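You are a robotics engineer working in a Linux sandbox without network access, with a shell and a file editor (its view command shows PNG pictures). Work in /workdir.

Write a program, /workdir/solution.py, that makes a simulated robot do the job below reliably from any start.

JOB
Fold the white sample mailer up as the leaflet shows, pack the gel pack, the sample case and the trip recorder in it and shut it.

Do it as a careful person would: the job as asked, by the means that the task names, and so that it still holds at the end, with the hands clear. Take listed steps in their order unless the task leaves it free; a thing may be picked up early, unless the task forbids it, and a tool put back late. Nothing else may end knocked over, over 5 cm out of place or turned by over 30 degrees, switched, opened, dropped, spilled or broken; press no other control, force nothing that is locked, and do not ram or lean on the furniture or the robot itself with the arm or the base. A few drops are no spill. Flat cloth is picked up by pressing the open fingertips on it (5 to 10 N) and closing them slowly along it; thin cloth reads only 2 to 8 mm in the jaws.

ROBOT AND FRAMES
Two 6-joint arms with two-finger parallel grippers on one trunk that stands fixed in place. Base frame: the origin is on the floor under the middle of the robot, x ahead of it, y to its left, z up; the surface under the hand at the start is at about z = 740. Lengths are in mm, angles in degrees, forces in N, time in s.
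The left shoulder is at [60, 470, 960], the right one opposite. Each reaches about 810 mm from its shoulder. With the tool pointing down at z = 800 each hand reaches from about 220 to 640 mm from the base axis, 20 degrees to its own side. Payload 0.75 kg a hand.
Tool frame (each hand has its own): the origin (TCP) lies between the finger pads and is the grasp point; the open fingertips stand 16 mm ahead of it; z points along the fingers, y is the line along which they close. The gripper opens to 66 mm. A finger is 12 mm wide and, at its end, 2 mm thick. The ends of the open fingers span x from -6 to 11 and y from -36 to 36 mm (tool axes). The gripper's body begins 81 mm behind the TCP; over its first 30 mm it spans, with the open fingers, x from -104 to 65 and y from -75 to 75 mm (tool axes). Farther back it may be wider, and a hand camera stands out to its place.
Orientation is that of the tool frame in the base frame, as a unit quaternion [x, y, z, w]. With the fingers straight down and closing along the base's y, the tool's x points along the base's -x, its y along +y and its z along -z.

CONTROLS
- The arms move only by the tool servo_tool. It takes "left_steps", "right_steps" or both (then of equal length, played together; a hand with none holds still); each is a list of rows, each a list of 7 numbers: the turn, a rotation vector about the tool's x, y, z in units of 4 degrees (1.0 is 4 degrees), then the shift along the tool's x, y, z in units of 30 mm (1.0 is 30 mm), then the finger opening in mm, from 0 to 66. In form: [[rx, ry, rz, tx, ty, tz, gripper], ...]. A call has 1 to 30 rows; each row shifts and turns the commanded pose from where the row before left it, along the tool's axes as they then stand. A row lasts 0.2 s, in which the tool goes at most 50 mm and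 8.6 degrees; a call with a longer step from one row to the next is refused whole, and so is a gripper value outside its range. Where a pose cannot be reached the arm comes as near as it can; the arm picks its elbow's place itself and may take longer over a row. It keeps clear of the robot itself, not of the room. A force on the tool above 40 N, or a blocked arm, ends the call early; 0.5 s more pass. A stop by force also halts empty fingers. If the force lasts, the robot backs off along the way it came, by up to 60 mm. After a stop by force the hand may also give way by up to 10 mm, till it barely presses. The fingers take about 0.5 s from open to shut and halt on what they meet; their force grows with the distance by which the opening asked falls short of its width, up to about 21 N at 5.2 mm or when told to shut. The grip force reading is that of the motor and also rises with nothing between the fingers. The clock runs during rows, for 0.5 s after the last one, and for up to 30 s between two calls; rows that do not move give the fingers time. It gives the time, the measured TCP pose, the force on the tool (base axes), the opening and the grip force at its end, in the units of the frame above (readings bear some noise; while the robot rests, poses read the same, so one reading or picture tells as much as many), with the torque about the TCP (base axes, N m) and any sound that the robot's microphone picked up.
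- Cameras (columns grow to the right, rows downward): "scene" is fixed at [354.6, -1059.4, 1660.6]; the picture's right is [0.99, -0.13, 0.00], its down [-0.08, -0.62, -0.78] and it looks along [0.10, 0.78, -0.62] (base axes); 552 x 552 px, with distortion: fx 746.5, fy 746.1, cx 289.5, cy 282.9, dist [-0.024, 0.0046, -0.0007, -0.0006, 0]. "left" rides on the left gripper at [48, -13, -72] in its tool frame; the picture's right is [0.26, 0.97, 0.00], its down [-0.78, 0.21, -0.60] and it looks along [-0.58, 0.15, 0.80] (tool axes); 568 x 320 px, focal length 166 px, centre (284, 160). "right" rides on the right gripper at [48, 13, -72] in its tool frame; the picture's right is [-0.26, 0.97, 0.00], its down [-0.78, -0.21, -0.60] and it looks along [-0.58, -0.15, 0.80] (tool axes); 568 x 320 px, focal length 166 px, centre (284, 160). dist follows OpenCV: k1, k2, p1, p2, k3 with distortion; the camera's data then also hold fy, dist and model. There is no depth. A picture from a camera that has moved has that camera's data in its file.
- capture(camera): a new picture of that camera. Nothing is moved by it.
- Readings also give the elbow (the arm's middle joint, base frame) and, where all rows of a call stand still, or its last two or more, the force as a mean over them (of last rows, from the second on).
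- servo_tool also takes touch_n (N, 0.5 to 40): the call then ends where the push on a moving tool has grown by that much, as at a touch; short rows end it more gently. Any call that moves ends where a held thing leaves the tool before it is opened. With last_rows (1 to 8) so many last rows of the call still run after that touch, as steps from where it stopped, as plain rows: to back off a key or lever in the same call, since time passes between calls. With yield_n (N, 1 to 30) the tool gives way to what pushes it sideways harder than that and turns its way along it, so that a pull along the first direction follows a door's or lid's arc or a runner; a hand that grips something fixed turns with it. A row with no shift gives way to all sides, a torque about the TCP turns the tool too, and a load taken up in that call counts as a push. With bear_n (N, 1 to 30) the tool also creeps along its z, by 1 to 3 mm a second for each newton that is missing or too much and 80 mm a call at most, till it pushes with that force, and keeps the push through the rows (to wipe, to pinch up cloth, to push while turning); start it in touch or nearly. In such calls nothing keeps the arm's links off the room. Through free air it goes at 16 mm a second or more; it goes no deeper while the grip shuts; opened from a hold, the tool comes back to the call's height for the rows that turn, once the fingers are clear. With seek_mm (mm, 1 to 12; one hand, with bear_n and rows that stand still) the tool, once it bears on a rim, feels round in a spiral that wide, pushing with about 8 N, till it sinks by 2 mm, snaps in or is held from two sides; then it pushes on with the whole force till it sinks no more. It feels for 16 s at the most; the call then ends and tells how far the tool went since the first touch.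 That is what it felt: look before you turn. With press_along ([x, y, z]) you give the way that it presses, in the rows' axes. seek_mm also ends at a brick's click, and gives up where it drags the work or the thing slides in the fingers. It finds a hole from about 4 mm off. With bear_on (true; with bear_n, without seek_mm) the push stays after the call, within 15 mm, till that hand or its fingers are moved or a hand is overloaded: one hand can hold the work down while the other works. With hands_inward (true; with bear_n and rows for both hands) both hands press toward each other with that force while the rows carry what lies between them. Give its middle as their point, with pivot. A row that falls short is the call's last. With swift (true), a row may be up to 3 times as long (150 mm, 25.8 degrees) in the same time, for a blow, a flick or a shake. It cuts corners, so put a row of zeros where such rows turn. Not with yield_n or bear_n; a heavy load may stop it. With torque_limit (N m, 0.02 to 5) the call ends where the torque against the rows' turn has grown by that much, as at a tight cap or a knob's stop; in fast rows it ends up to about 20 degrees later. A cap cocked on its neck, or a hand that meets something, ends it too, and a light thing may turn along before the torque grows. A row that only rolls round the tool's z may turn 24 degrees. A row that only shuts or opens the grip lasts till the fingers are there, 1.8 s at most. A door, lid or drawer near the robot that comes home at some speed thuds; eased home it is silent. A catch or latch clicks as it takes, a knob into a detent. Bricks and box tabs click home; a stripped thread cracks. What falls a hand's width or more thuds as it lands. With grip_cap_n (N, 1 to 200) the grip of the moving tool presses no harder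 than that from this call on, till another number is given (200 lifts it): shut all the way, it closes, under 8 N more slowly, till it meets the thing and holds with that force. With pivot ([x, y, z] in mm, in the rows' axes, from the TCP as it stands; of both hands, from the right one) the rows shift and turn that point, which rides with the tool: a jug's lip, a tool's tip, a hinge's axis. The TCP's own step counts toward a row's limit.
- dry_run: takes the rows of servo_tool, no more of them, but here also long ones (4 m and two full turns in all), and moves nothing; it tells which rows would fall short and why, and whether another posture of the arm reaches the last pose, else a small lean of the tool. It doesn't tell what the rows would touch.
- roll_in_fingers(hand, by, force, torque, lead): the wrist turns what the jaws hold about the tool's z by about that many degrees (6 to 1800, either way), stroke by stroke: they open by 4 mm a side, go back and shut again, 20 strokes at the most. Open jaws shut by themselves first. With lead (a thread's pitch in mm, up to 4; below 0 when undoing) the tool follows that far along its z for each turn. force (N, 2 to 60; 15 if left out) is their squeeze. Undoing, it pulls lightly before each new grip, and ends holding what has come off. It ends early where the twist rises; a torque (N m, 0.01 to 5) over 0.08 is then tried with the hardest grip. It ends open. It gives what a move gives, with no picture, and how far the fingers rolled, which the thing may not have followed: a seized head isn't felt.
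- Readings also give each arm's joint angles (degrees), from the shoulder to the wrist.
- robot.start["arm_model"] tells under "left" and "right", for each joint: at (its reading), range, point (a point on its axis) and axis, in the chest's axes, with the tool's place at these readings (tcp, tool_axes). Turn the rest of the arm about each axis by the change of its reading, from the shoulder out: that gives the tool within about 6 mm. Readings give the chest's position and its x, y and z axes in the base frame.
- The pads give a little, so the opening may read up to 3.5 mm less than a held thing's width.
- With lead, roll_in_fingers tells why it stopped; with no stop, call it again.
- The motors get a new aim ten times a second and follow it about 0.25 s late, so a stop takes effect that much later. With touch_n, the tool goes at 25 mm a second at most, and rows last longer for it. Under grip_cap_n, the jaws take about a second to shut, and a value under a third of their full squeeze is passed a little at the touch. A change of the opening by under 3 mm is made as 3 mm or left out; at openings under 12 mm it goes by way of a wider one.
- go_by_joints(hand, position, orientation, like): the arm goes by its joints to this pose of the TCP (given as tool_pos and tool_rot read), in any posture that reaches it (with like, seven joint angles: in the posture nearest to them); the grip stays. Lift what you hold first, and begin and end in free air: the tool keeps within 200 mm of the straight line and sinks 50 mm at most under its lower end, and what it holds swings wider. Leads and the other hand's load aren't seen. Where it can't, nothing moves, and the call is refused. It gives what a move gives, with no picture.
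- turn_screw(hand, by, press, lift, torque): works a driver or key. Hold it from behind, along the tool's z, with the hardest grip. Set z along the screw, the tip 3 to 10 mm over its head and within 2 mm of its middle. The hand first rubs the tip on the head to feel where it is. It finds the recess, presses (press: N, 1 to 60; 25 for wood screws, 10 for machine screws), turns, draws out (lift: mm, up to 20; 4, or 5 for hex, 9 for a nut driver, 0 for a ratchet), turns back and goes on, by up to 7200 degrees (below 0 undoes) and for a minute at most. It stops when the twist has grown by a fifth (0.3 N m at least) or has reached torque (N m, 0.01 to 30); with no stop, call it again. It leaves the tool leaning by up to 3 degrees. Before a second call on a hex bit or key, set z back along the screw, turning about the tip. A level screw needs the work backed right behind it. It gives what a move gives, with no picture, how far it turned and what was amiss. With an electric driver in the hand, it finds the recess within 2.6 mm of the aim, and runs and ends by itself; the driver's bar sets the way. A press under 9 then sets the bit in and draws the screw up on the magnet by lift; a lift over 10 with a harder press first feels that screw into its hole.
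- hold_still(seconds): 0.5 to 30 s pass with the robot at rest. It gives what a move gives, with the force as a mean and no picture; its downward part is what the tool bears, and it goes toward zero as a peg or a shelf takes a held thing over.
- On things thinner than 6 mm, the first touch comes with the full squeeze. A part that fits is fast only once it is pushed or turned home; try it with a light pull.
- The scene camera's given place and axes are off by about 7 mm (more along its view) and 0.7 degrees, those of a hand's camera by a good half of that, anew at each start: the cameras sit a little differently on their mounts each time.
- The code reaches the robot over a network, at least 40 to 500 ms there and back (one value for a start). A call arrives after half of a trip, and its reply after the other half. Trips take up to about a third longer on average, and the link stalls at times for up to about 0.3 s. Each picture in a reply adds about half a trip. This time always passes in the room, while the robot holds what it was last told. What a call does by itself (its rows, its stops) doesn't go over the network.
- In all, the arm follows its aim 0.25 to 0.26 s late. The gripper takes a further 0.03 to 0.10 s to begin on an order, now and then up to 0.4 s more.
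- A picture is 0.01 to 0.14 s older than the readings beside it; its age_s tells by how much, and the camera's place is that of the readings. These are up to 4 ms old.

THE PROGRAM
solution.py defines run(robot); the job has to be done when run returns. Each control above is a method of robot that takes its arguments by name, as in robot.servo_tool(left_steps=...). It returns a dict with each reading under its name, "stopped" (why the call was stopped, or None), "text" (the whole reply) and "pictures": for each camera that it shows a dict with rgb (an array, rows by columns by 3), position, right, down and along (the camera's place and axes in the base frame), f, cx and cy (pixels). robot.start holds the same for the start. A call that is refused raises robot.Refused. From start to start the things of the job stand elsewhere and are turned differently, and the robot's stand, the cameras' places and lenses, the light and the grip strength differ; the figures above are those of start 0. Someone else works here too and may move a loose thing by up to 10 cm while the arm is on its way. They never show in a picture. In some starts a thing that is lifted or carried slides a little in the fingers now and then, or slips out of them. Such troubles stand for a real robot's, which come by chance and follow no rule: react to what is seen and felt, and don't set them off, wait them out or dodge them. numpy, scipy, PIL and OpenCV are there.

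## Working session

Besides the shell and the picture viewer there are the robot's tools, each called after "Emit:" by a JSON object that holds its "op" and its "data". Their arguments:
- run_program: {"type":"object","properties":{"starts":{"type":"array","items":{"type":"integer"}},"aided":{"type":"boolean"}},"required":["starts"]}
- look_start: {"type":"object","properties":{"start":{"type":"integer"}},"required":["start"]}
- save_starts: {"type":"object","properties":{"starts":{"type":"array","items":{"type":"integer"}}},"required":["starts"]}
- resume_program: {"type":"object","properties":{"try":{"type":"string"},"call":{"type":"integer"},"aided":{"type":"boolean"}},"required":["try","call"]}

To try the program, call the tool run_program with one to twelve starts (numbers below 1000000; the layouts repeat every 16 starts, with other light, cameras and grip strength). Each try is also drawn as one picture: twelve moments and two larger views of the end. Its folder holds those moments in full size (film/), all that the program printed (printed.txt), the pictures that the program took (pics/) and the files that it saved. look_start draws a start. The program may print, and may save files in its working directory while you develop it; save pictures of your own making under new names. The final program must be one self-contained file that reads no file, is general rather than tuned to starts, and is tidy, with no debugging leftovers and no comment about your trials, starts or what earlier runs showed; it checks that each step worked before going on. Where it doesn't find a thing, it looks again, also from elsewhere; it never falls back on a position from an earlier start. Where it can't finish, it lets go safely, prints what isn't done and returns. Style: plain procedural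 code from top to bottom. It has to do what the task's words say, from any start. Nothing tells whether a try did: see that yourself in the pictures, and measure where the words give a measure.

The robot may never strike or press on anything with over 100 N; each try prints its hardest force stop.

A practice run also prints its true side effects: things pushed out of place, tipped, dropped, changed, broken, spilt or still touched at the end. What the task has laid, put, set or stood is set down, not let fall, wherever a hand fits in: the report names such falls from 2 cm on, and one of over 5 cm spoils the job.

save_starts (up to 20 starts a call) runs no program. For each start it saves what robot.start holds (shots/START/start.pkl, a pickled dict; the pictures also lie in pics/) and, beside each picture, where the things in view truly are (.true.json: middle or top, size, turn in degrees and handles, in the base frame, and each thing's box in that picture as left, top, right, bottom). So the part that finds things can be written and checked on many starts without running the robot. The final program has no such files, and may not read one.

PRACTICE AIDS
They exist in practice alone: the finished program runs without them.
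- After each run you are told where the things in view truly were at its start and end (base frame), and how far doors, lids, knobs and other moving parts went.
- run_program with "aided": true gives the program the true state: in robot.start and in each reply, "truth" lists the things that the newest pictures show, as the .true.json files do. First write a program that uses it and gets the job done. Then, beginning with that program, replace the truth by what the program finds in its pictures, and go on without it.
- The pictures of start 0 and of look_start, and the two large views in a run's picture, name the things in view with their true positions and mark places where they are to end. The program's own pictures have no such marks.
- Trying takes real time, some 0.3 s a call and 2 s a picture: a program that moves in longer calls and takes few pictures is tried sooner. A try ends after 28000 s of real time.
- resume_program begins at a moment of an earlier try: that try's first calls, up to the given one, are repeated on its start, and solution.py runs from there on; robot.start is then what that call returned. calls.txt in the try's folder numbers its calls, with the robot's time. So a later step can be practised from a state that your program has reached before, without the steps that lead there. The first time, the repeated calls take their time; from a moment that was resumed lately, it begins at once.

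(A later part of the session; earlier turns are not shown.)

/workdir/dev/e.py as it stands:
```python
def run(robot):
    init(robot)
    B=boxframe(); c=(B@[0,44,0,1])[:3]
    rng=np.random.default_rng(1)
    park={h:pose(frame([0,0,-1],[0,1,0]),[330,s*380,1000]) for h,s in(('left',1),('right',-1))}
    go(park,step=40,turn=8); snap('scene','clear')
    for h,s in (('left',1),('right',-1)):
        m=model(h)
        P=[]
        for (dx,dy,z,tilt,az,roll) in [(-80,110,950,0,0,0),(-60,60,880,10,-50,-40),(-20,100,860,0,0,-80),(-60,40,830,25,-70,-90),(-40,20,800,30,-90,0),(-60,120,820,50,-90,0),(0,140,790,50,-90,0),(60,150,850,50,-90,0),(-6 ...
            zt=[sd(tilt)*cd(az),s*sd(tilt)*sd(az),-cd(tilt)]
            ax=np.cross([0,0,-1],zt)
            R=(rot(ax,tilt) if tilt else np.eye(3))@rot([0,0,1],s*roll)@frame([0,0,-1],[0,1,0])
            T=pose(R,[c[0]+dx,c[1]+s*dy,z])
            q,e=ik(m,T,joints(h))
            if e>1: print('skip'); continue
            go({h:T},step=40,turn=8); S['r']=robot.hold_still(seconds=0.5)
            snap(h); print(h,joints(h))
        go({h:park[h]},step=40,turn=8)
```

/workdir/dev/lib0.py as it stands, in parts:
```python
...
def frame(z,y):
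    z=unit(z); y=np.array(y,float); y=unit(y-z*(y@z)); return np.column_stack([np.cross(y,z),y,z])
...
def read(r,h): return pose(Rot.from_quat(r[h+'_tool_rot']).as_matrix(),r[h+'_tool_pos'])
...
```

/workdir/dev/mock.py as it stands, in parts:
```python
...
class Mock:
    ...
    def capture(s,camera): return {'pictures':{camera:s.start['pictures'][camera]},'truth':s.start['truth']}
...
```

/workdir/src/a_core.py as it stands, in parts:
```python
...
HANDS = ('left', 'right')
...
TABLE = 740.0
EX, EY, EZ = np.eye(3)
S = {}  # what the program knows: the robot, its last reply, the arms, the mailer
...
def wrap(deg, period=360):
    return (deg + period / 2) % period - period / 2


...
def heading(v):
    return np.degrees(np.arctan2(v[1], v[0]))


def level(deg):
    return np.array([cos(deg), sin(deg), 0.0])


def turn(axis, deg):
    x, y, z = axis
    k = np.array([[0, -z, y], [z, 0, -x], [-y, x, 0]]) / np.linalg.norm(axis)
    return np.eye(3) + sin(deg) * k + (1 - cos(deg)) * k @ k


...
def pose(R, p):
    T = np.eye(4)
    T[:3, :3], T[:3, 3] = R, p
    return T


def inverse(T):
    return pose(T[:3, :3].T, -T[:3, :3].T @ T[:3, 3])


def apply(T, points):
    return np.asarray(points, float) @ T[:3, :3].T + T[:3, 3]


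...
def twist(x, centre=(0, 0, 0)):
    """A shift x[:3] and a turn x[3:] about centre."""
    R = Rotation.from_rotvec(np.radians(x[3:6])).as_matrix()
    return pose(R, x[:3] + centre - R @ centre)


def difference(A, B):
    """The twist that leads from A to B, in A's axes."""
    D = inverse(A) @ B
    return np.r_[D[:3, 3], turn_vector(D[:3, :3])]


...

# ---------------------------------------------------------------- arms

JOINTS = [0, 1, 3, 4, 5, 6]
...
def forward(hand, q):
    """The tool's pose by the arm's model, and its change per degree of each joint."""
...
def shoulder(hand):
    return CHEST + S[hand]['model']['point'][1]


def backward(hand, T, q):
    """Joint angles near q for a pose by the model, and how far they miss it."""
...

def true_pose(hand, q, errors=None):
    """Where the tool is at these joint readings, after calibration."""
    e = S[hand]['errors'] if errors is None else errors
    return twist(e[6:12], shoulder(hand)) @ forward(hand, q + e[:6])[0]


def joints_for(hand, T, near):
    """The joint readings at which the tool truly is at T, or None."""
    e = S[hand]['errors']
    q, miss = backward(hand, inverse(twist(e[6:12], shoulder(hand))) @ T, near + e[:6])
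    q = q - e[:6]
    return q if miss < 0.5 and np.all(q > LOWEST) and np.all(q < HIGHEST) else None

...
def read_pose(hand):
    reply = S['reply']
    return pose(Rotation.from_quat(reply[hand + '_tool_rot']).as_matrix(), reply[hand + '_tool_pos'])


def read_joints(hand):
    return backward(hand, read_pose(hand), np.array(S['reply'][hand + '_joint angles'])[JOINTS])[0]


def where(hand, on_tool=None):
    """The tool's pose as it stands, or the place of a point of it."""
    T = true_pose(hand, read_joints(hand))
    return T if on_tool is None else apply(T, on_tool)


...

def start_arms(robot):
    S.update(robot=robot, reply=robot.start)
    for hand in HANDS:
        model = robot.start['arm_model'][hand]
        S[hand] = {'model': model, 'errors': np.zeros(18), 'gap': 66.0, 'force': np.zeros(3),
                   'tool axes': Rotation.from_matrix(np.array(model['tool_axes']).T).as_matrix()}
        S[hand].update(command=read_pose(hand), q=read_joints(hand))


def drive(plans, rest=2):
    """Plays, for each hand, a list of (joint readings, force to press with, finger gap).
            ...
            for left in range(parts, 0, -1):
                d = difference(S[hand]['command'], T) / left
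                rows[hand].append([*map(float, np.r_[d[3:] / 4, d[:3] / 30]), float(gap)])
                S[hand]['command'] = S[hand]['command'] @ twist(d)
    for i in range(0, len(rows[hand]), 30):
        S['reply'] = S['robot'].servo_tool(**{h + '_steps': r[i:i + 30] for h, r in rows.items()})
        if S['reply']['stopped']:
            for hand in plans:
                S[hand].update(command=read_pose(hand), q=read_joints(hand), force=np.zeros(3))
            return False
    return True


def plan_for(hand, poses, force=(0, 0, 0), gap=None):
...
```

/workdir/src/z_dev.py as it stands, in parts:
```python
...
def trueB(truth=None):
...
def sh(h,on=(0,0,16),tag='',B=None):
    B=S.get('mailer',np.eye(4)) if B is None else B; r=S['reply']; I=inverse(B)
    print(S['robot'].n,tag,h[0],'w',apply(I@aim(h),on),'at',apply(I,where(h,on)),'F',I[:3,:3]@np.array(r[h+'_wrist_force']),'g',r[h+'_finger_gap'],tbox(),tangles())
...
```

```bash
cd /workdir && python3 - <<'E'
s=open('src/a_core.py').read()
s=s.replace('''def true_pose(hand, q, errors=None):
    """Where the tool is at these joint readings, after calibration."""
    e = S[hand]['errors'] if errors is None else errors
    return twist(e[6:12], shoulder(hand)) @ forward(hand, q + e[:6])[0]


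def joints_for(hand, T, near):
    """The joint readings at which the tool truly is at T, or None."""
    e = S[hand]['errors']
    q, miss = backward(hand, inverse(twist(e[6:12], shoulder(hand))) @ T, near + e[:6])
    q = q - e[:6]
''','''def true_pose(hand, q, x=None):
    """Where the tool truly is at these joint readings, by the estimate x."""
    x = S['x'] if x is None else x
    return (twist(x[AT[hand, 'stand']], shoulder(hand)) @ forward(hand, q + x[AT[hand, 'joints']])[0]
            @ twist(x[AT[hand, 'rest']]))


def joints_for(hand, T, near):
    """The joint readings at which the tool truly is at T, or None."""
    stand, offsets, rest = (S['x'][AT[hand, part]] for part in ('stand', 'joints', 'rest'))
    q, miss = backward(hand, inverse(twist(stand, shoulder(hand))) @ T @ inverse(twist(rest)), near + offsets)
    q = q - offsets
''')
s=s.replace('''def start_arms(robot):
    S.update(robot=robot, reply=robot.start)
''','''def begin(robot):
    S.update(robot=robot, reply=robot.start, x=np.zeros(len(SPREAD)), P=np.diag(SPREAD ** 2))
''')
s=s.replace("'errors': np.zeros(18), ","")
s=s.replace('''        S[hand].update(command=read_pose(hand), q=read_joints(hand))


def drive''','''        S[hand].update(command=read_pose(hand), q=read_joints(hand),
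                       mount=inverse(read_pose(hand)) @ given_pose(robot.start['pictures'][hand]))


def drive''')
s=s.replace('''# ---------------------------------------------------------------- arms
''','''# ---------------------------------------------------------------- the mailer's blank

def mirrored(points):
    return [(-x, y) for x, y in reversed(points)]


def both_halves(points):
    return points + mirrored(points)


def blank():
    """For each panel: its parent, a point and the axis of its crease, and its outline."""
    panels = {
        'floor': (None, (0, 0), (1, 0), both_halves([(91.5, -56.6), (91.5, 56.6)])),
        'front wall': ('floor', (0, -56.6), (-1, 0), both_halves([(92, -99.6), (92, -56.6)])),
        'wall top': ('front wall', (0, -99.6), (-1, 0), both_halves([(88, -106.6), (88, -99.6)])),
        'inner wall': ('wall top', (0, -106.6), (-1, 0), both_halves(
            [(33, -146), (35, -149), (65, -149), (67, -146), (86, -146), (88, -106.6)])),
        'back wall': ('floor', (0, 56.6), (1, 0), both_halves([(92, 56.6), (92, 99.7)])),
        'lid': ('back wall', (0, 99.7), (1, 0), both_halves([(87, 99.7), (87, 202.7)])),
        'flap': ('lid', (0, 202.7), (1, 0), both_halves([(81, 202.7), (71, 237)]))}
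    for s, name, flip in ((1, 'right ', list), (-1, 'left ', mirrored)):
        panels[name + 'side'] = ('floor', (91.5 * s, 0), (0, -s), flip(
            [(91.5, -53.3), (134.6, -53.3), (134.6, 53.3), (91.5, 53.3)]))
        panels[name + 'front ear'] = (name + 'side', (0, -53.3), (-1, 0), flip(
            [(94.5, -53.3), (94.5, -107.5), (123, -107.5), (132, -88), (132.5, -53.3)]))
        panels[name + 'back ear'] = (name + 'side', (0, 53.3), (1, 0), flip(
            [(94.5, 53.3), (132.5, 53.3), (131.5, 84), (122, 102), (94.5, 102)]))
        panels[name + 'wing'] = ('lid', (87 * s, 0), (0, -s), flip(
            [(87, 105), (95, 107), (108, 120), (118, 142), (118, 181), (87, 196)]))
    return panels


PANELS = blank()
CREASES = list(PANELS)[1:]
SLOT = [(32, -52), (32, -47.5), (68, -47.5), (68, -52)]
CARD = 3.0


# ---------------------------------------------------------------- what has to be estimated

def unknowns():
    """Where each unknown lies in the estimate, and how far off it may be at first."""
    parts = {'mailer': [300, 300, 180], 'scene': [6, 6, 14, 0.6, 0.6, 0.6]}
    for hand in HANDS:
        parts[hand, 'joints'] = [1.2, 0.8, 0.8, 2.5, 2.5, 2.5]
        parts[hand, 'stand'] = [6, 4, 3, 0.4, 0.4, 0.1]
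        parts[hand, 'camera'] = [4, 4, 8, 0.3, 0.3, 0.3]
        parts[hand, 'rest'] = [0.7, 0.7, 0.7, 0.15, 0.15, 0.15]
    parts.update({name: [0.1] for name in CREASES})
    ends = np.cumsum([len(v) for v in parts.values()])
    at = {key: np.arange(end - len(v), end) for (key, v), end in zip(parts.items(), ends)}
    return at, np.concatenate(list(parts.values()))


AT, SPREAD = unknowns()


def believe(key, value, spread):
    """Drops what was known of an unknown and takes a new guess for it."""
    at = AT[key]
    S['x'][at] = value
    S['P'][at, :] = S['P'][:, at] = 0
    S['P'][at, at] = np.square(spread)


def mailer(x=None):
    px, py, yaw = (S['x'] if x is None else x)[AT['mailer']]
    return pose(turn(EZ, yaw), [px, py, TABLE])


def angle_of(panel):
    return S['x'][AT[panel][0]]


def panel_poses(x):
    """What carries each panel from the flat blank to where it stands, in the mailer's frame."""
    poses = {'floor': np.eye(4)}
    for name in CREASES:
        parent, point, axis, _ = PANELS[name]
        R, p = turn([*axis, 0], x[AT[name][0]]), np.array([*point, CARD / 2])
        poses[name] = poses[parent] @ pose(R, p - R @ p)
    return poses


def given_pose(picture):
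    R = np.column_stack([picture['right'], picture['down'], picture['along']])
    return pose(Rotation.from_matrix(R).as_matrix(), picture['position'])


# ---------------------------------------------------------------- arms
''')
open('src/a_core.py','w').write(s)
s=open('src/e.py').read().replace('start_arms','begin'); open('src/e.py','w').write(s)
s=open('src/z_dev.py').read().replace("B=S.get('mailer',np.eye(4)) if B is None else B","B=mailer() if B is None else B"); open('src/z_dev.py','w').write(s)
E
cat > src/b_vision.py <<'E'


# ---------------------------------------------------------------- pictures

def take(camera):
    return view_of(camera, S['robot'].capture(camera=camera)['pictures'][camera])


def view_of(camera, picture):
    """A picture with what is needed to measure in it."""
    view = dict(picture, camera=camera)
    red = picture['rgb'][:, :, 0].astype(np.float32)
    view['light'] = np.log(cv2.GaussianBlur(red, (0, 0), 0.7) + 25)
    dark = (picture['rgb'].mean(2) < 0.25 * np.percentile(picture['rgb'].mean(2), 88)).astype(np.uint8)
    dark = cv2.morphologyEx(dark, cv2.MORPH_OPEN, np.ones((5, 5), np.uint8))
    view['robot'] = cv2.dilate(dark, np.ones((7, 7), np.uint8)).astype(np.float32)
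    if camera in HANDS:
        tool = given_pose(picture) @ inverse(S[camera]['mount'])
        view['q'] = backward(camera, tool, read_joints(camera))[0]
    return view


def camera_pose(view, x=None):
    x, camera = S['x'] if x is None else x, view['camera']
    if camera == 'scene':
        return given_pose(view) @ twist(x[AT['scene']])
    return true_pose(camera, view['q'], x) @ S[camera]['mount'] @ twist(x[AT[camera, 'camera']])


def project(view, points):
    """Pixels of points given in the camera's frame."""
    depth = np.maximum(points[..., 2], 1e-3)
    a, b = points[..., 0] / depth, points[..., 1] / depth
    if 'dist' in view:
        k1, k2, p1, p2, k3 = view['dist']
        r = np.minimum(a * a + b * b, 2)
        k = 1 + r * (k1 + r * (k2 + r * k3))
        a, b = a * k + 2 * p1 * a * b + p2 * (r + 2 * a * a), b * k + p1 * (r + 2 * b * b) + 2 * p2 * a * b
    return np.stack([view['f'] * a + view['cx'], view.get('fy', view['f']) * b + view['cy']], -1)


def sample(image, pixels, outside=None):
    pixels = np.clip(pixels, -9999, 9999).astype(np.float32)
    border = cv2.BORDER_REPLICATE if outside is None else cv2.BORDER_CONSTANT
    return cv2.remap(image, pixels[..., 0], pixels[..., 1], cv2.INTER_LINEAR, borderMode=border,
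                     borderValue=outside or 0)


def across(view, points, along, outward):
    """Pixels of edge points, and unit vectors along and outward across the edge there."""
    pixels = project(view, points)
    t = project(view, points + 0.5 * along) - pixels
    t /= np.linalg.norm(t, axis=1, keepdims=True) + 1e-9
    n = t[:, ::-1] * [1, -1]
    n *= np.where(((project(view, points + 0.5 * outward) - pixels) * n).sum(1) < 0, -1, 1)[:, None]
    return pixels, t, n


def steps_across(view, pixels, t, n, offsets):
    """How much the light falls going outward, at each offset across each edge point."""
    spots = pixels[:, None] + offsets[..., None] * n[:, None]
    fall = 0
    for along in (-1, 0, 1):
        inner, outer = (np.exp(sample(view['light'], spots + along * t[:, None] + s * n[:, None])) for s in (-1, 1))
        fall = fall + (inner - outer) / 3
    return fall / np.exp(sample(view['light'], spots)).max(1, keepdims=True), spots


def best_offsets(score, offsets, reach):
    """The strongest near peak of each row of scores: its offset and its height."""
    peak = np.zeros_like(score, bool)
    peak[:, 1:-1] = (score[:, 1:-1] >= score[:, :-2]) & (score[:, 1:-1] > score[:, 2:])
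    merit = np.minimum(score, 0.25) * np.exp(-0.5 * (offsets / (0.8 * reach)) ** 2) + 0.1 * score
    k, i = np.clip(np.argmax(np.where(peak, merit, -1), 1), 1, len(offsets) - 2), np.arange(len(score))
    a, b, c = score[i, k - 1], score[i, k], score[i, k + 1]
    return offsets[k] + 0.25 * np.clip((a - c) / np.minimum(a - 2 * b + c, -1e-6), -1, 1), b * peak[i, k]


def refine(x, keys, misfit, scale, noise):
    """Steps from x toward the estimate that agrees best with the pixel misfits and with what is known."""
    at = np.concatenate([AT[key] for key in keys])
    r, J = misfit(x), np.zeros((0, len(x)))
    J = np.zeros((len(r), len(x)))
    for i in at:
        J[:, i] = (misfit(x + 0.01 * (np.arange(len(x)) == i)) - r) / 0.01
    known, start = np.linalg.inv(S['P']), x
    for _ in range(4):
        now = r + J @ (x - start)
        weight = 1 / (1 + (now / scale) ** 2) ** 2 / noise ** 2
        P = np.linalg.inv(known + J.T @ (J * weight[:, None]))
        x = x - P @ (J.T @ (weight * now) + known @ (x - S['x']))
    return x, (P + P.T) / 2


# ---------------------------------------------------------------- the fingers in the hand's picture

FINGER = np.array([8.0, -4.0, 0.30, -0.30, 33.0, 16.0, 0.14, 0.14])


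def finger_edges(finger=None):
    """Points on the outline of the open fingers' ends, with the way along and the way out."""
    x1, x2, s1, s2, y, z, d1, d2 = FINGER if finger is None else finger
    rows = []
    for s in (1, -1):
        rows += [([x, s * y, z], EX, EZ) for x in np.linspace(x2 + 2, x1 - 2, 8)]
        for x, slope, d, out in ((x1, s1, d1, EX), (x2, s2, d2, -EX)):
            back = np.array([slope, s * d, -1])
            rows += [(np.array([x, s * y, z]) + k * back, back, out) for k in np.linspace(3, 18, 8)]
    return np.array(rows).transpose(1, 0, 2)


def find_fingers(view):
    """Learns from the open fingers' outline how the camera sits on the hand."""
    hand, at = view['camera'], AT[view['camera'], 'camera']
    points, along, outward = finger_edges()

    def seen_from(x):
        return inverse(S[hand]['mount'] @ twist(x[at]))

    x = S['x'].copy()
    T = seen_from(x)
    n = across(view, apply(T, points), along @ T[:3, :3].T, outward @ T[:3, :3].T)[2]
    shifts = np.stack(np.meshgrid(np.arange(-14, 15.), np.arange(-14, 15.), np.arange(-24, 25., 2)), -1).reshape(-1, 3)
    pixels = project(view, apply(T, points) - shifts[:, None])
    rise = sample(view['light'], pixels + 1.5 * n) - sample(view['light'], pixels - 1.5 * n)
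    x[at[:3]] += shifts[np.argmax(np.minimum(rise, 0.6).sum(1))]
    for reach in (3, 2):
        T = seen_from(x)
        pixels, t, n = across(view, apply(T, points), along @ T[:3, :3].T, outward @ T[:3, :3].T)
        offsets = np.arange(-reach, reach + 0.1, 0.5)
        offset, strength = best_offsets(-steps_across(view, pixels, t, n, offsets[None])[0], offsets, reach)
        found, good = pixels + offset[:, None] * n, strength > 0.15

        def misfit(x):
            return ((project(view, apply(seen_from(x), points)) - found) * n).sum(1)[good]

        x, P = refine(x, [(hand, 'camera')], misfit, 0.4 * reach, 0.8)
    view['dbg'] = (found, n, good, x[at], misfit(x))
    if np.sum(np.abs(misfit(x)) < 0.8) < 0.7 * len(points):
        return False
    S.update(x=x, P=P)
    return True
E
cat > dev/ld.py <<'E'
for f in ('a_core','b_vision','z_dev'): exec(compile(open(f'/workdir/src/{f}.py').read(),f,'exec'))
def fresh(k):
    class R: start=pickle.load(open(f'/workdir/shots/{k%16}/start.pkl','rb'))
    begin(R); return R.start
def rundir(n,k=None): return sorted(glob.glob('/workdir/runs/%03d_start%s'%(n,'*' if k is None else k)))[0]
def grid(ims,cols,name='/workdir/v/a.png'):
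    ims=list(ims)
    while len(ims)%cols: ims.append(ims[0]*0)
    cv2.imwrite(name,np.vstack([np.hstack(ims[i:i+cols]) for i in range(0,len(ims),cols)]))
E
cat > dev/f2.py <<'E'
exec(open('dev/ld.py').read())
from scipy.optimize import least_squares
np.set_printoptions(precision=2)
for it in range(3):
    D=[]
    for k in range(16):
        for h in HANDS:
            st=fresh(k); v=view_of(h,st['pictures'][h]); ok=find_fingers(v); found,n,good,x,r=v['dbg']
            if it==2: print(k,h,ok,good.sum(),x,'%.2f'%np.median(abs(r)))
            if good.sum()>30 and np.median(abs(r))<0.7: D.append((v,S[h]['mount'],found,n,good,x))
    def res(p):
        pts=finger_edges(p[:8])[0]; R=[(p[:8]-[8,-4,.3,-.3,33,16,.14,.14])/[5,5,1,1,.2,.3,.05,.05]]
        for i,(v,M,found,n,good,x) in enumerate(D):
            e=p[8+6*i:14+6*i]
            R+= [((project(v,apply(inverse(M@twist(e)),pts))-found)*n).sum(1)[good]/0.4, e/[4,4,8,.3,.3,.3]]
        return np.concatenate(R)
    s=least_squares(res,np.r_[FINGER,np.concatenate([d[5] for d in D])],loss='soft_l1',max_nfev=15); FINGER=s.x[:8]
    E=s.x[8:].reshape(-1,6); print(len(D),FINGER,s.cost,E.mean(0),E.std(0))
E
time python3 dev/f2.py
```

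```text
32 [ 9.05 -1.31  0.22 -0.31 32.91 16.05  0.37  0.07] 110.6421740297569 [ 0.34  0.3  -0.44  0.02 -0.01  0.08] [2.26 2.12 5.49 0.06 0.06 0.24]
32 [ 9.06 -1.07  0.19 -0.32 32.91 16.05  0.46  0.08] 107.16014928713335 [ 0.32  0.32 -0.48  0.01  0.    0.07] [2.27 2.09 5.49 0.06 0.06 0.26]
0 left True 48 [-1.79  1.44 -8.06 -0.01 -0.03  0.16] 0.08
0 right True 48 [-3.75  1.2   5.57  0.02 -0.06  0.25] 0.05
1 left True 48 [ 1.83  0.63 -1.84 -0.05  0.01  0.12] 0.08
1 right True 48 [ 2.17  0.85 -0.29 -0.01  0.03 -0.07] 0.06
2 left True 48 [ 0.09  1.42 -0.97 -0.03  0.01  0.  ] 0.08
2 right True 48 [-0.44  3.09 15.15 -0.02 -0.01 -0.07] 0.05
3 left True 48 [ 0.07  0.91 -8.48  0.01  0.02 -0.13] 0.05
3 right True 48 [-0.94  1.84 -1.21  0.02 -0.09  0.4 ] 0.08
4 left True 48 [ 3.81 -1.65  5.77 -0.04  0.04  0.27] 0.10
4 right True 48 [ 0.12 -0.71 -3.91  0.03 -0.03  0.29] 0.11
5 left True 48 [ 1.77 -1.98 -4.07  0.08  0.05 -0.4 ] 0.07
5 right True 48 [ 1.25 -0.36 -3.14  0.07  0.01  0.2 ] 0.09
6 left True 48 [-2.16 -2.27 -4.24  0.06 -0.01 -0.14] 0.13
6 right True 48 [ 2.51 -1.01 -1.39  0.09 -0.04  0.53] 0.21
7 left True 47 [-2.39 -3.27 -1.34  0.08 -0.01 -0.16] 0.11
7 right True 48 [-2.02  1.02  5.37 -0.01 -0.04  0.19] 0.06
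8 left True 48 [ 4.12 -0.63 -2.22  0.04  0.07 -0.18] 0.06
8 right True 48 [ 1.22  3.89 -0.97 -0.   -0.06  0.35] 0.10
9 left True 48 [ 4.02 -2.32 -4.35  0.04  0.06 -0.19] 0.07
9 right True 48 [ 1.18  2.02 12.37 -0.03  0.04 -0.08] 0.07
10 left True 48 [ 0.96 -2.02 -3.66  0.02  0.02  0.02] 0.06
10 right True 48 [-2.18  2.08  2.53  0.   -0.07  0.23] 0.06
11 left True 48 [ 2.6   2.09 -9.05 -0.01  0.04 -0.06] 0.06
11 right True 48 [ 2.36 -3.   -0.87  0.    0.03 -0.14] 0.12
12 left True 48 [-1.09  2.86 -6.59 -0.01 -0.02 -0.02] 0.07
12 right True 48 [ 0.35  1.53 -0.6  -0.   -0.    0.07] 0.06
13 left True 48 [-1.98 -0.14 -0.08 -0.01 -0.03  0.04] 0.05
13 right True 48 [ 0.62 -0.71  3.11 -0.01 -0.03  0.2 ] 0.09
14 left True 48 [-3.77  0.79 -6.9   0.02 -0.02 -0.11] 0.07
14 right True 48 [-3.55 -3.22  2.56  0.03 -0.01 -0.06] 0.07
15 left True 47 [ 2.02  0.43 -0.37 -0.02  0.01  0.03] 0.09
15 right True 48 [ 3.54  5.15  7.23 -0.02  0.03  0.17] 0.06
32 [ 9.06 -1.07  0.19 -0.32 32.91 16.05  0.46  0.08] 103.96812888807514 [ 0.32  0.32 -0.48  0.01  0.    0.07] [2.27 2.08 5.49 0.07 0.06 0.26]
real	0m14.123s
user	0m16.483s
sys	0m1.259s
```

```bash
cd /workdir && python3 - <<'E'
s=open('src/b_vision.py').read()
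s=s.replace("FINGER = np.array([8.0, -4.0, 0.30, -0.30, 33.0, 16.0, 0.14, 0.14])\n\n\n","")
a=s.index("def finger_edges"); b=s.index("def find_fingers")
s=s[:a]+'''def finger_edges():
    """Points on the outline of the open fingers' ends, with the way along and the way out."""
    rows = []
    for s in (1, -1):
        rows += [([x, 33 * s, 16], EX, EZ) for x in np.linspace(1, 7, 8)]
        for x, back, out in ((9.1, [0.19, 0.46 * s, -1], EX), (-1.1, [-0.32, 0.08 * s, -1], -EX)):
            rows += [(np.add([x, 33 * s, 16], np.multiply(k, back)), back, out) for k in np.linspace(3, 18, 8)]
    return np.array(rows).transpose(1, 0, 2)


'''+s[b:]
s=s.replace("    view['dbg'] = (found, n, good, x[at], misfit(x))\n","")
s=s.replace('''    r, J = misfit(x), np.zeros((0, len(x)))
''','''    r = misfit(x)
''')
s+='''

# ---------------------------------------------------------------- the mailer in a picture

def inside(points, outline):
    a = np.array(outline, float)
    b = np.roll(a, -1, 0)
    x, y = points[:, :1], points[:, 1:2]
    crossing = (b[:, 0] - a[:, 0]) * (y - a[:, 1]) / (b[:, 1] - a[:, 1] + 1e-12) + a[:, 0]
    return (((a[:, 1] > y) != (b[:, 1] > y)) & (x < crossing)).sum(1) % 2 == 1


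def edge_table():
    """Points along the blank's edges: panel, place, way along, way out, and what lies next to it."""
    rows = []
    for index, (name, (parent, _, _, outline)) in enumerate(PANELS.items()):
        for loop in [outline] + ([SLOT, mirrored(SLOT)] if name == 'floor' else []):
            for a, b in zip(np.array(loop, float), np.roll(loop, -1, 0)):
                length = np.linalg.norm(b - a)
                along = (b - a) / length
                out = along[::-1] * [1, -1]
                for s in np.arange(2 + length % 4 / 2, length - 1.9, 4):
                    p = a + s * along
                    near = [[n for n in PANELS if inside((p + d * out)[None], PANELS[n][3])[0]] for d in (1, 3, 5)]
                    crease = loop is outline and near[0]
                    if not crease or near[0] == [parent]:
                        rows.append([index, *p, CARD / 2, *along, 0, *out, 0, bool(crease), any(near)])
    rows = np.array(rows)
    return {'panel': rows[:, 0].astype(int), 'point': rows[:, 1:4], 'along': rows[:, 4:7], 'out': rows[:, 7:10],
            'crease': rows[:, 10] > 0, 'narrow': rows[:, 11] > 0}


EDGES = edge_table()


def edge_frames(view, x):
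    """For each panel, what carries its points on the flat blank into the camera's frame."""
    seen = inverse(camera_pose(view, x)) @ mailer(x)
    return np.array([seen @ T for T in panel_poses(x).values()])


def carried(frames, vectors, shift=1):
    return np.einsum('nij,nj->ni', frames[:, :3, :3], vectors) + shift * frames[:, :3, 3]


def hidden(frames, points, panel):
    """Which points, given in the camera's frame, lie behind another panel."""
    behind = np.zeros(len(points), bool)
    for index, (T, (_, _, _, outline)) in enumerate(zip(frames, PANELS.values())):
        eye, local = inverse(T)[:3, 3], apply(inverse(T), points)
        face = CARD * (eye[2] > CARD / 2)
        share = (face - eye[2]) / (local[:, 2] - eye[2] + 1e-9)
        hit = eye + share[:, None] * (local - eye)
        behind |= (panel != index) & (share > 0) & (np.abs(local[:, 2] - face) > 0.5) & (share < 1) & inside(hit, outline)
    return behind


def match_edges(view, x, reach):
    """Looks for the mailer's edges within reach pixels of where x puts them."""
    frames = edge_frames(view, x)
    panel, own = EDGES['panel'], frames[EDGES['panel']]
    lying = np.array([T[2, 2] > 0.97 and abs(apply(T, [*PANELS[n][1], 0])[2]) < 4
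                      for n, T in panel_poses(x).items()])[panel]
    bent = np.array([False] + [abs(x[AT[n][0]]) > 35 for n in CREASES])[panel]
    facing = np.sign(-(carried(own, EDGES['point']) * own[:, :3, 2]).sum(1))
    local = EDGES['point'] + np.outer(facing, EZ) * CARD / 2
    points, outward = carried(own, local), carried(own, EDGES['out'], 0)
    pixels, t, n = across(view, points, carried(own, EDGES['along'], 0), outward)
    thickness = ((project(view, points - CARD * facing[:, None] * own[:, :3, 2]) - pixels) * n).sum(1)
    offsets = np.arange(-reach - 0.5, reach + 0.6, 0.5)
    fall, spots = steps_across(view, pixels, t, n, offsets[None])
    rim = steps_across(view, pixels, t, n, offsets + np.maximum(thickness, 0)[:, None])[0]
    score = np.where(lying[:, None], fall, (np.abs(fall) + np.abs(rim)) * 0.7)
    score[sample(view['robot'], spots, 1) > 0.3] = 0
    offset, strength = best_offsets(score, offsets, reach)
    slant = np.abs((points * own[:, :3, 2]).sum(1)) / np.linalg.norm(points, axis=1)
    shown = ((points[:, 2] > 25) & (sample(view['robot'], pixels[None], 1)[0] < 0.3) & (slant > 0.1)
             & (bent | ~EDGES['crease']) & ~hidden(frames, points, panel) & ~(EDGES['narrow'] & (reach > 5)))
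    good = shown & (strength > 0.04)
    found = pixels + offset[:, None] * n

    def misfit(x):
        at = project(view, carried(edge_frames(view, x)[panel[good]], local[good]))
        return ((at - found[good]) * n[good]).sum(1) * np.where(lying[good], 1, 0.5)

    return misfit, shown, good, pixels


def track(view, x=None, reaches=(8, 5, 3, 2, 2)):
    """Fits the estimate to the mailer's edges. Returns it with the share of the edges that fit, and their number."""
    x, camera = S['x'].copy() if x is None else x, view['camera']
    keys = ['mailer'] + [n for n in CREASES if S['P'][AT[n][0], AT[n][0]] > 0.05]
    keys += ['scene'] if camera == 'scene' else [(camera, part) for part in ('joints', 'stand', 'camera', 'rest')]
    for reach in reaches:
        misfit, shown, good, pixels = match_edges(view, x, reach)
        if good.sum() < 20:
            return x, S['P'], 0, 0
        x, P = refine(x, keys, misfit, 0.25 * reach, 0.5 * reach)
    fits = np.sum(np.abs(misfit(x)) < 0.8)
    view['dbg'] = (shown, good, pixels, misfit(x))
    return x, P, fits / shown.sum(), fits


def table_map(view, image, middle, half, step, height=0, outside=None):
    """An image of the view redrawn as seen from above: x grows along the rows' index, y along the columns'."""
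    ticks = np.arange(-half, half + 0.1, step)
    grid = np.stack(np.meshgrid(middle[0] + ticks, middle[1] + ticks, [TABLE + height], indexing='ij'), -1)[:, :, 0]
    points = apply(inverse(camera_pose(view)), grid)
    pixels = np.where(points[..., 2:] > 20, project(view, points), -9999)
    return sample(image, pixels, outside), grid


def search(view, middle, far, yaws):
    """Slides the mailer's outline over the table's picture. Returns the best places, best first."""
    step, size = 3, 88
    light, grid = table_map(view, view['light'], middle, (far // step + size) * step, step)
    valid = table_map(view, 1 - view['robot'], middle, (far // step + size) * step, step, outside=0)[0] > 0.9
    eye, poses, found = camera_pose(view)[:3, 3] - [*middle[:2], TABLE], panel_poses(S['x']), []
    ways = np.arange(0, 360, 45)
    rises = []
    for way in ways:
        dx, dy = np.round(2.5 * level(way)[:2]).astype(int)
        inner, outer = (np.roll(np.where(valid, light, np.nan), (s * dx, s * dy), (0, 1)) for s in (1, -1))
        rises.append(np.nan_to_num(np.clip(inner - outer, -0.15, 0.15) - 0.03))
    rises = cv2.GaussianBlur(np.dstack(rises).astype(np.float32), (0, 0), 0.8)
    span = len(light) - 2 * size
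    for yaw in yaws:
        shape = np.zeros((2 * size + 1, 2 * size + 1), np.uint8)
        for name, T in poses.items():
            corners = apply(T, [(*p, CARD) for p in PANELS[name][3]]) @ turn(EZ, yaw).T
            corners = eye + (corners - eye) * eye[2] / np.maximum(eye[2] - corners[:, 2:], 20)
            cv2.fillPoly(shape, [np.round(corners[:, 1::-1] / step + size).astype(np.int32)], 1)
        shape = cv2.morphologyEx(shape, cv2.MORPH_CLOSE, np.ones((3, 3), np.uint8))
        slope = np.gradient(cv2.GaussianBlur(shape.astype(np.float32), (0, 0), 2))
        rim = max(cv2.findContours(shape, cv2.RETR_EXTERNAL, cv2.CHAIN_APPROX_NONE)[0], key=len)[::2, 0]
        score = sum(rises[i:i + span, j:j + span, round(heading([-slope[0][i, j], -slope[1][i, j]]) / 45) % 8]
                    for j, i in rim) / len(rim)
        i, j = np.unravel_index(np.argmax(score), score.shape)
        found.append((score[i, j], *grid[i + size, j + size, :2], yaw))
    best = []
    for _, *place in sorted(found, reverse=True):
        if all(abs(wrap(place[2] - other[2])) > 15 for other in best):
            best.append(place)
    return best[:3]


def locate(view, far=0, swing=0):
    """Finds the mailer in a view, within far mm and swing degrees of the estimate, and learns from it."""
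    if view['camera'] in HANDS:
        believe((view['camera'], 'rest'), 0, SPREAD[AT[view['camera'], 'rest']])
    results, place = [], S['x'][AT['mailer']]
    for start in search(view, place, far, place[2] + np.arange(-swing, swing + 1, 3)) if far else [place]:
        x = S['x'].copy()
        x[AT['mailer']] = start
        results.append(track(view, x, (4, 3, 2, 2) if view['camera'] == 'scene' else (12, 8, 5, 3, 2, 2)))
    x, P, share, fits = max(results, key=lambda result: result[2])
    view['res'] = [(round(r[2], 2), int(r[3])) for r in results]
    if share < 0.5 or fits < 50:
        return False
    S.update(x=x, P=P)
    return True
'''
open('src/b_vision.py','w').write(s)
E
cat >> dev/ld.py <<'E'
def overlay(v,sc=1,x=None,crop=None):
    x=S['x'] if x is None else x
    im=(255*(v['rgb'][:,:,::-1]/255.)**0.8).astype(np.uint8)
    im=cv2.resize(im,None,fx=sc,fy=sc,interpolation=cv2.INTER_CUBIC)
    mis,shown,good,px=match_edges(v,x,2); r=np.full(len(px),9.); 
    if good.any(): r[good]=abs(mis(x))
    for u,s,e in zip(px,shown,r):
        if s: cv2.circle(im,tuple(int(a) for a in ((u+.5)*sc-.5)*4),int(2+2*sc),(0,200,0) if e<.8 else (0,0,255),-1,cv2.LINE_AA,2)
    return im
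E
cat > dev/t1.py <<'E'
exec(open('dev/ld.py').read())
import json
ims=[]
for k in range(16):
    st=fresh(k); B=trueB(json.load(open(f'shots/{k}/pics/000_scene.true.json'))['things'])
    t=time.time(); v=view_of('scene',st['pictures']['scene']); believe('mailer',[400,0,0],[300,300,180])
    ok=locate(v,210,180); m=S['x'][AT['mailer']]
    print(k,ok,v['res'],m[:2]-B[:2,3],'%.1f'%wrap(m[2]-heading(B[:3,0])),S['x'][AT['scene']],'%.1fs'%(time.time()-t))
E
python3 dev/t1.py
```

```text
0 True [(np.float64(0.93), 325), (np.float64(0.27), 90), (np.float64(0.15), 56)] [ 4.4 -5.9] 0.5 [-0.  -1.4 -5.6  0.  -0.1  0.1] 0.7s
1 True [(np.float64(0.81), 324), (np.float64(0.41), 141), (np.float64(0.11), 46)] [-1.9 -3.1] -0.2 [-0.   0.8  4.1 -0.5 -0.5  0.5] 0.7s
2 True [(np.float64(0.85), 349), (np.float64(0.17), 68), (np.float64(0.15), 54)] [-9.5  4.6] -0.4 [  0.   -2.1 -11.8   0.   -0.2   0.2] 0.8s
3 True [(np.float64(0.87), 366), (np.float64(0.16), 69), (np.float64(0.16), 62)] [1.3 5.9] 0.0 [-0.  -0.4 -2.1  0.1  0.2 -0.2] 0.6s
4 True [(np.float64(0.68), 274), (np.float64(0.15), 48), (np.float64(0.14), 56)] [5.  0.3] 0.3 [ 0.   1.   6.9 -0.5  0.1 -0.1] 0.6s
5 True [(np.float64(0.81), 253), (np.float64(0.3), 80), (np.float64(0.23), 68)] [-6.  -9.6] -0.6 [ 0.  -0.4 -3.6  0.1 -0.2  0.2] 0.8s
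6 True [(np.float64(0.65), 234), (np.float64(0.17), 60), (np.float64(0.23), 76)] [ 6.5 15.5] -0.2 [ 0.  -0.5 -3.8 -0.5 -0.   0. ] 0.7s
7 True [(np.float64(0.81), 290), (np.float64(0.33), 114), (np.float64(0.13), 38)] [12.9 -3. ] -0.5 [-0.   4.5 18.7  0.5 -0.1  0.2] 0.6s
8 True [(np.float64(0.9), 395), (np.float64(0.21), 91), (np.float64(0.22), 83)] [2.1 1.6] -0.3 [-0.  -1.6 -8.1 -0.5  0.5 -0.6] 0.7s
9 True [(np.float64(0.87), 340), (np.float64(0.5), 206), (np.float64(0.11), 44)] [10.6  4.3] -0.1 [ 0.   1.4 11.6 -0.4 -0.2  0.2] 0.6s
10 True [(np.float64(0.65), 180), (np.float64(0.09), 27), (np.float64(0.11), 28)] [ 12.6 -17.5] -0.3 [ 0.  -1.1 -8.   0.4  0.2 -0.1] 0.7s
11 True [(np.float64(0.87), 348), (np.float64(0.16), 65), (np.float64(0.19), 69)] [6.  8.1] 0.2 [ 0.  -0.4 -2.5  0.1 -0.1  0.1] 0.8s
12 True [(np.float64(0.84), 370), (np.float64(0.21), 91), (np.float64(0.09), 40)] [-4.6  9.5] -0.1 [ 0.  -0.8 -3.  -0.2  0.2 -0.3] 0.7s
13 True [(np.float64(0.7), 252), (np.float64(0.2), 71), (np.float64(0.2), 63)] [19.7 21.7] 0.6 [ 0.   0.   0.2 -0.6  0.  -0. ] 0.7s
14 True [(np.float64(0.92), 335), (np.float64(0.19), 69), (np.float64(0.12), 54)] [ -0.3 -12.2] -0.3 [ 0.   1.6 11.7  0.8 -0.1  0.1] 0.7s
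15 True [(np.float64(0.89), 390), (np.float64(0.17), 73), (np.float64(0.17), 71)] [11.7 -4.1] -0.7 [-0.  -0.1 -0.2  0.1  0.1 -0.2] 0.6s
```

```bash
cd /workdir && cat > dev/t2.py <<'E'
exec(open('dev/ld.py').read())
import sys
np.set_printoptions(precision=2)
ims=[]
for d in [rundir(12),rundir(10,2),rundir(10,12)]:
    k=int(d.split('start')[-1]); st=fresh(k); L=pickle.load(open(d+'/log.pkl','rb')); B=trueB(L[0]['truth'])
    believe('mailer',[400,0,0],[300,300,180]); locate(view_of('scene',L[0]['pic']),210,180)
    for h in HANDS: find_fingers(view_of(h,st['pictures'][h]))
    seen=set()
    for l in L[1:]:
        h=l['cam']; S['reply']=l['r']; v=view_of(h,l['pic']); t=time.time()
        believe((h,'rest'),0,SPREAD[AT[h,'rest']])
        A=inverse(mailer())@true_pose(h,v['q'])
        ok=locate(v,45 if h not in seen else 0,9); seen.add(h)
        A2=inverse(mailer())@true_pose(h,v['q'])
        print(h[0],l['tag'],ok,[(float(a),b) for a,b in v['res']],A2[:3,3]-A[:3,3],difference(A,A2)[3:],'rest',S['x'][AT[h,'rest']][:3],'%.1fs'%(time.time()-t))
        if k==3: ims.append(overlay(v))
    for h in HANDS: print(h,*[S['x'][AT[h,p]] for p in('joints','stand','camera')])
    print(k,S['x'][AT['mailer']]-[*B[:2,3],heading(B[:3,0])])
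grid(ims[:12],3)
E
python3 dev/t2.py
```

```text
l  True [(0.88, 281)] [ 0.44  5.38 -1.49] [-1.07  0.03  3.91] rest [0.02 0.02 0.01] 0.2s
l  True [(0.84, 220)] [ 1.14 -1.    0.38] [ 0.08 -0.06 -0.03] rest [-0.2   0.37  0.09] 0.2s
l  True [(0.79, 182)] [ 0.23 -0.26  0.04] [-0.07 -0.01 -0.08] rest [-0.04 -0.15  0.04] 0.2s
l  True [(0.84, 226)] [ 2.46 -0.64  2.01] [-0.46 -0.08  0.09] rest [ 0.09  0.28 -0.2 ] 0.2s
l  True [(0.83, 219)] [0.68 0.11 0.64] [-0.01 -0.04 -0.05] rest [ 0.18  0.25 -0.18] 0.2s
l  True [(0.7, 144)] [-0.23  0.3  -0.21] [ 0.05  0.   -0.04] rest [ 0.04  0.21 -0.12] 0.2s
l  True [(0.72, 210)] [ 0.13 -0.19  0.11] [ 0.07 -0.07 -0.01] rest [-0.17  0.03  0.04] 0.2s
l  True [(0.81, 188)] [0.14 0.22 0.04] [-0.02  0.18  0.05] rest [-0.01  0.1   0.06] 0.2s
l  True [(0.81, 131)] [ 0.06 -0.13  0.31] [ 0.06 -0.01 -0.02] rest [ 0.09 -0.16 -0.24] 0.2s
l  True [(0.8, 231)] [ 0.1  -0.24  0.18] [ 0.   -0.02  0.03] rest [-0.21  0.09  0.01] 0.2s
l g20 True [(0.8, 216)] [ 0.26 -0.12  0.12] [-0.03 -0.07  0.05] rest [-0.12  0.22  0.05] 0.2s
l g0 True [(0.8, 245)] [ 0.13 -0.05 -0.04] [-0.01 -0.03  0.04] rest [-0.01  0.1   0.09] 0.2s
r  True [(0.8, 228)] [ 4.48 -0.29 -4.79] [1.63 1.03 0.76] rest [-0.04  0.03  0.02] 0.2s
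r  True [(0.81, 236)] [-0.21  2.49  2.52] [0.21 0.51 0.3 ] rest [-0.21 -0.35 -0.49] 0.2s
r  True [(0.87, 177)] [-0.68  0.68 -0.25] [ 0.1   0.02 -0.02] rest [0.27 0.33 0.15] 0.1s
r  True [(0.87, 204)] [2.05 1.03 1.43] [ 0.27  0.27 -0.11] rest [ 0.12 -0.16 -0.04] 0.2s
r  True [(0.84, 185)] [ 0.25  0.04 -0.01] [-0.01  0.01  0.03] rest [0.09 0.02 0.03] 0.2s
r  True [(0.94, 153)] [ 0.01  0.09 -0.73] [ 0.04  0.04 -0.  ] rest [-0.11 -0.32  0.36] 0.2s
r  True [(0.91, 228)] [ 0.47 -0.58  0.22] [ 0.03 -0.01  0.05] rest [ 0.27 -0.11 -0.51] 0.2s
r  True [(0.9, 182)] [-0.03  0.06 -0.22] [-0.03  0.06 -0.01] rest [0.12 0.06 0.16] 0.2s
r  True [(0.71, 155)] [-0.59  0.6   0.28] [ 0.   -0.02 -0.03] rest [ 0.65  0.32 -0.12] 0.2s
r  True [(0.85, 227)] [ 0.45 -0.15  0.15] [-0.02  0.01 -0.  ] rest [ 0.24 -0.26 -0.19] 0.2s
r g20 True [(0.89, 197)] [ 0.5  -0.24  0.23] [-0.05 -0.    0.  ] rest [ 0.27 -0.27 -0.3 ] 0.1s
r g0 True [(0.85, 200)] [0.43 0.04 0.31] [-0.03  0.03 -0.  ] rest [ 0.05 -0.36 -0.22] 0.2s
left [ 0.69  0.04 -0.17 -1.01  0.52 -2.65] [ 1.1  -0.75 -1.85  0.05 -0.27 -0.01] [ 0.04  0.85 -8.82 -0.06  0.04 -0.1 ]
right [ 0.5   0.08  0.03 -2.07  1.23  2.97] [ 1.43  1.9  -1.52 -0.14 -0.26  0.  ] [-0.58  2.05 -1.67  0.11 -0.3   0.33]
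3 [-2.23  0.01 -0.06]
l  True [(0.87, 264)] [  9.25 -17.69  -2.03] [-1.52  2.91 -1.94] rest [-0.01  0.04 -0.  ] 0.2s
l  True [(0.82, 297)] [-1.85 -0.11  1.22] [ 0.21  0.02 -0.16] rest [-0.5  -0.04 -0.23] 0.2s
l  True [(0.82, 215)] [-0.54  1.72  0.16] [ 0.13 -0.11  0.01] rest [-0.62 -0.47  0.08] 0.1s
l  True [(0.8, 191)] [-0.88  0.67  0.16] [0.03 0.   0.03] rest [-0.42  0.19  0.02] 0.1s
l  True [(0.83, 180)] [0.57 0.37 0.62] [-0.06  0.04 -0.07] rest [ 0.42 -0.17 -0.37] 0.1s
l  True [(0.84, 261)] [-1.14  0.74  0.45] [0.26 0.02 0.07] rest [-0.08 -0.16  0.36] 0.2s
l  True [(0.8, 207)] [-0.74  1.23  0.58] [-0.08  0.03 -0.06] rest [ 0.06 -0.63  0.55] 0.1s
l  True [(0.83, 215)] [-0.02  1.14  0.1 ] [-0.09 -0.04 -0.06] rest [ 0.36 -0.27  0.45] 0.1s
l  True [(0.93, 185)] [0.56 0.96 0.17] [ 0.06  0.2  -0.1 ] rest [ 0.81  0.19 -0.24] 0.2s
l  True [(0.92, 189)] [ 1.19  1.15 -0.5 ] [-0.08  0.22 -0.08] rest [ 1.16  0.83 -0.15] 0.2s
l  True [(0.9, 299)] [-0.63  0.74 -0.08] [-0.03  0.01  0.03] rest [-0.63  0.11  0.48] 0.2s
l  True [(0.61, 182)] [ 1.29  0.38 -0.23] [ 0.2  -0.13  0.01] rest [-0.05 -1.08 -0.54] 0.2s
r  True [(0.79, 204)] [3.66 6.46 1.06] [ 2.51  0.67 -3.13] rest [ 0.    0.02 -0.04] 0.2s
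r  True [(0.82, 228)] [-0.24  0.38 -0.33] [ 0.13 -0.01 -0.1 ] rest [ 0.11 -0.08  0.07] 0.1s
r  True [(0.79, 227)] [-0.34  0.58 -0.1 ] [-0.12 -0.01 -0.19] rest [ 0.2  -0.01 -0.04] 0.1s
r  True [(0.85, 213)] [-0.63  0.58  0.66] [-0.05  0.06 -0.04] rest [ 0.15 -0.15 -0.45] 0.1s
r  True [(0.89, 195)] [-0.46  0.58  0.16] [ 0.06 -0.04  0.09] rest [-0.01 -0.14 -0.26] 0.2s
r  True [(0.82, 279)] [-0.02  0.94 -0.02] [-0.03 -0.13 -0.2 ] rest [ 0.26 -0.19 -0.5 ] 0.2s
r  True [(0.8, 202)] [-0.22 -0.31  0.48] [ 0.06  0.03 -0.05] rest [-0.1   0.21 -0.15] 0.2s
r  True [(0.77, 209)] [-0.53  0.17 -0.49] [ 0.17  0.05 -0.09] rest [-0.25 -0.31  0.05] 0.2s
r  True [(0.86, 158)] [ 0.4  -0.69  0.  ] [-0.16  0.01  0.06] rest [0.33 0.03 0.31] 0.2s
r  True [(0.85, 152)] [-0.17  0.31  0.03] [ 0.04  0.03 -0.11] rest [ 0.05 -0.22 -0.13] 0.2s
r  True [(0.82, 272)] [-0.03 -0.01 -0.51] [-0.04 -0.04 -0.08] rest [-0.03 -0.03  0.4 ] 0.2s
r  True [(0.85, 162)] [-0.18  0.01 -0.72] [-0.    0.09  0.03] rest [ 0.56 -0.04  0.08] 0.2s
left [-0.75 -0.72  0.74  2.13  2.99  1.15] [ 2.44  0.1  -4.62 -0.1  -0.15  0.01] [-0.23  0.97 -1.2  -0.35  0.18  0.02]
right [ 0.58 -0.15  0.   -1.17  2.12 -2.3 ] [-1.04  0.86  2.65 -0.31  0.3   0.  ] [-0.59  3.3  14.76  0.03  0.08 -0.05]
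2 [-11.32  -0.21   0.16]
l  True [(0.82, 226)] [3.55 1.76 0.51] [-0.53 -3.98  4.1 ] rest [0.04 0.02 0.02] 0.2s
l  True [(0.9, 267)] [ 1.56  2.75 -0.3 ] [ 0.23 -0.37  0.24] rest [ 0.26 -0.19 -0.32] 0.2s
l  True [(0.79, 263)] [ 1.    0.86 -0.99] [ 0.04 -0.07  0.05] rest [ 0.13 -0.41  0.25] 0.2s
l  True [(0.79, 170)] [-0.51  1.15 -0.07] [ 0.07 -0.02  0.18] rest [-0.2  -0.22  0.  ] 0.2s
l  True [(0.82, 177)] [-0.76 -0.76 -0.01] [ 0.08 -0.07  0.16] rest [-0.51 -0.08  0.16] 0.2s
l  True [(0.88, 282)] [-1.29 -1.37  0.7 ] [ 0.19 -0.09  0.23] rest [-0.28 -0.18  0.14] 0.2s
l  True [(0.88, 248)] [-0.22  0.19  0.05] [-0.09 -0.02  0.15] rest [ 0.06 -0.16  0.14] 0.2s
l  True [(0.83, 204)] [ 0.3   0.6  -0.32] [0.01 0.05 0.03] rest [0.46 0.11 0.09] 0.2s
l  True [(0.89, 234)] [-0.05  0.15  0.84] [ 0.19  0.07 -0.09] rest [ 0.1  -0.24 -0.59] 0.2s
l  True [(0.92, 237)] [ 0.67  0.04 -0.03] [-0.01  0.05 -0.07] rest [-0.1   0.34 -0.35] 0.2s
l  True [(0.9, 319)] [ 0.11  0.51 -0.65] [ 0.02 -0.11  0.07] rest [-0.25 -0.54  0.22] 0.2s
l  True [(0.84, 256)] [-0.68  0.71 -0.15] [ 0.03 -0.19  0.04] rest [-0.78 -0.28  0.36] 0.2s
left [ 1.2  -0.32 -0.31 -4.24 -1.9  -1.37] [-3.42  1.33 -2.56  0.08  0.46 -0.01] [-1.    2.68 -6.91 -0.19 -0.1  -0.08]
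right [0. 0. 0. 0. 0. 0.] [0. 0. 0. 0. 0. 0.] [ 0.36  1.64 -0.93  0.   -0.01  0.08]
12 [5.39 6.23 0.4 ]
```

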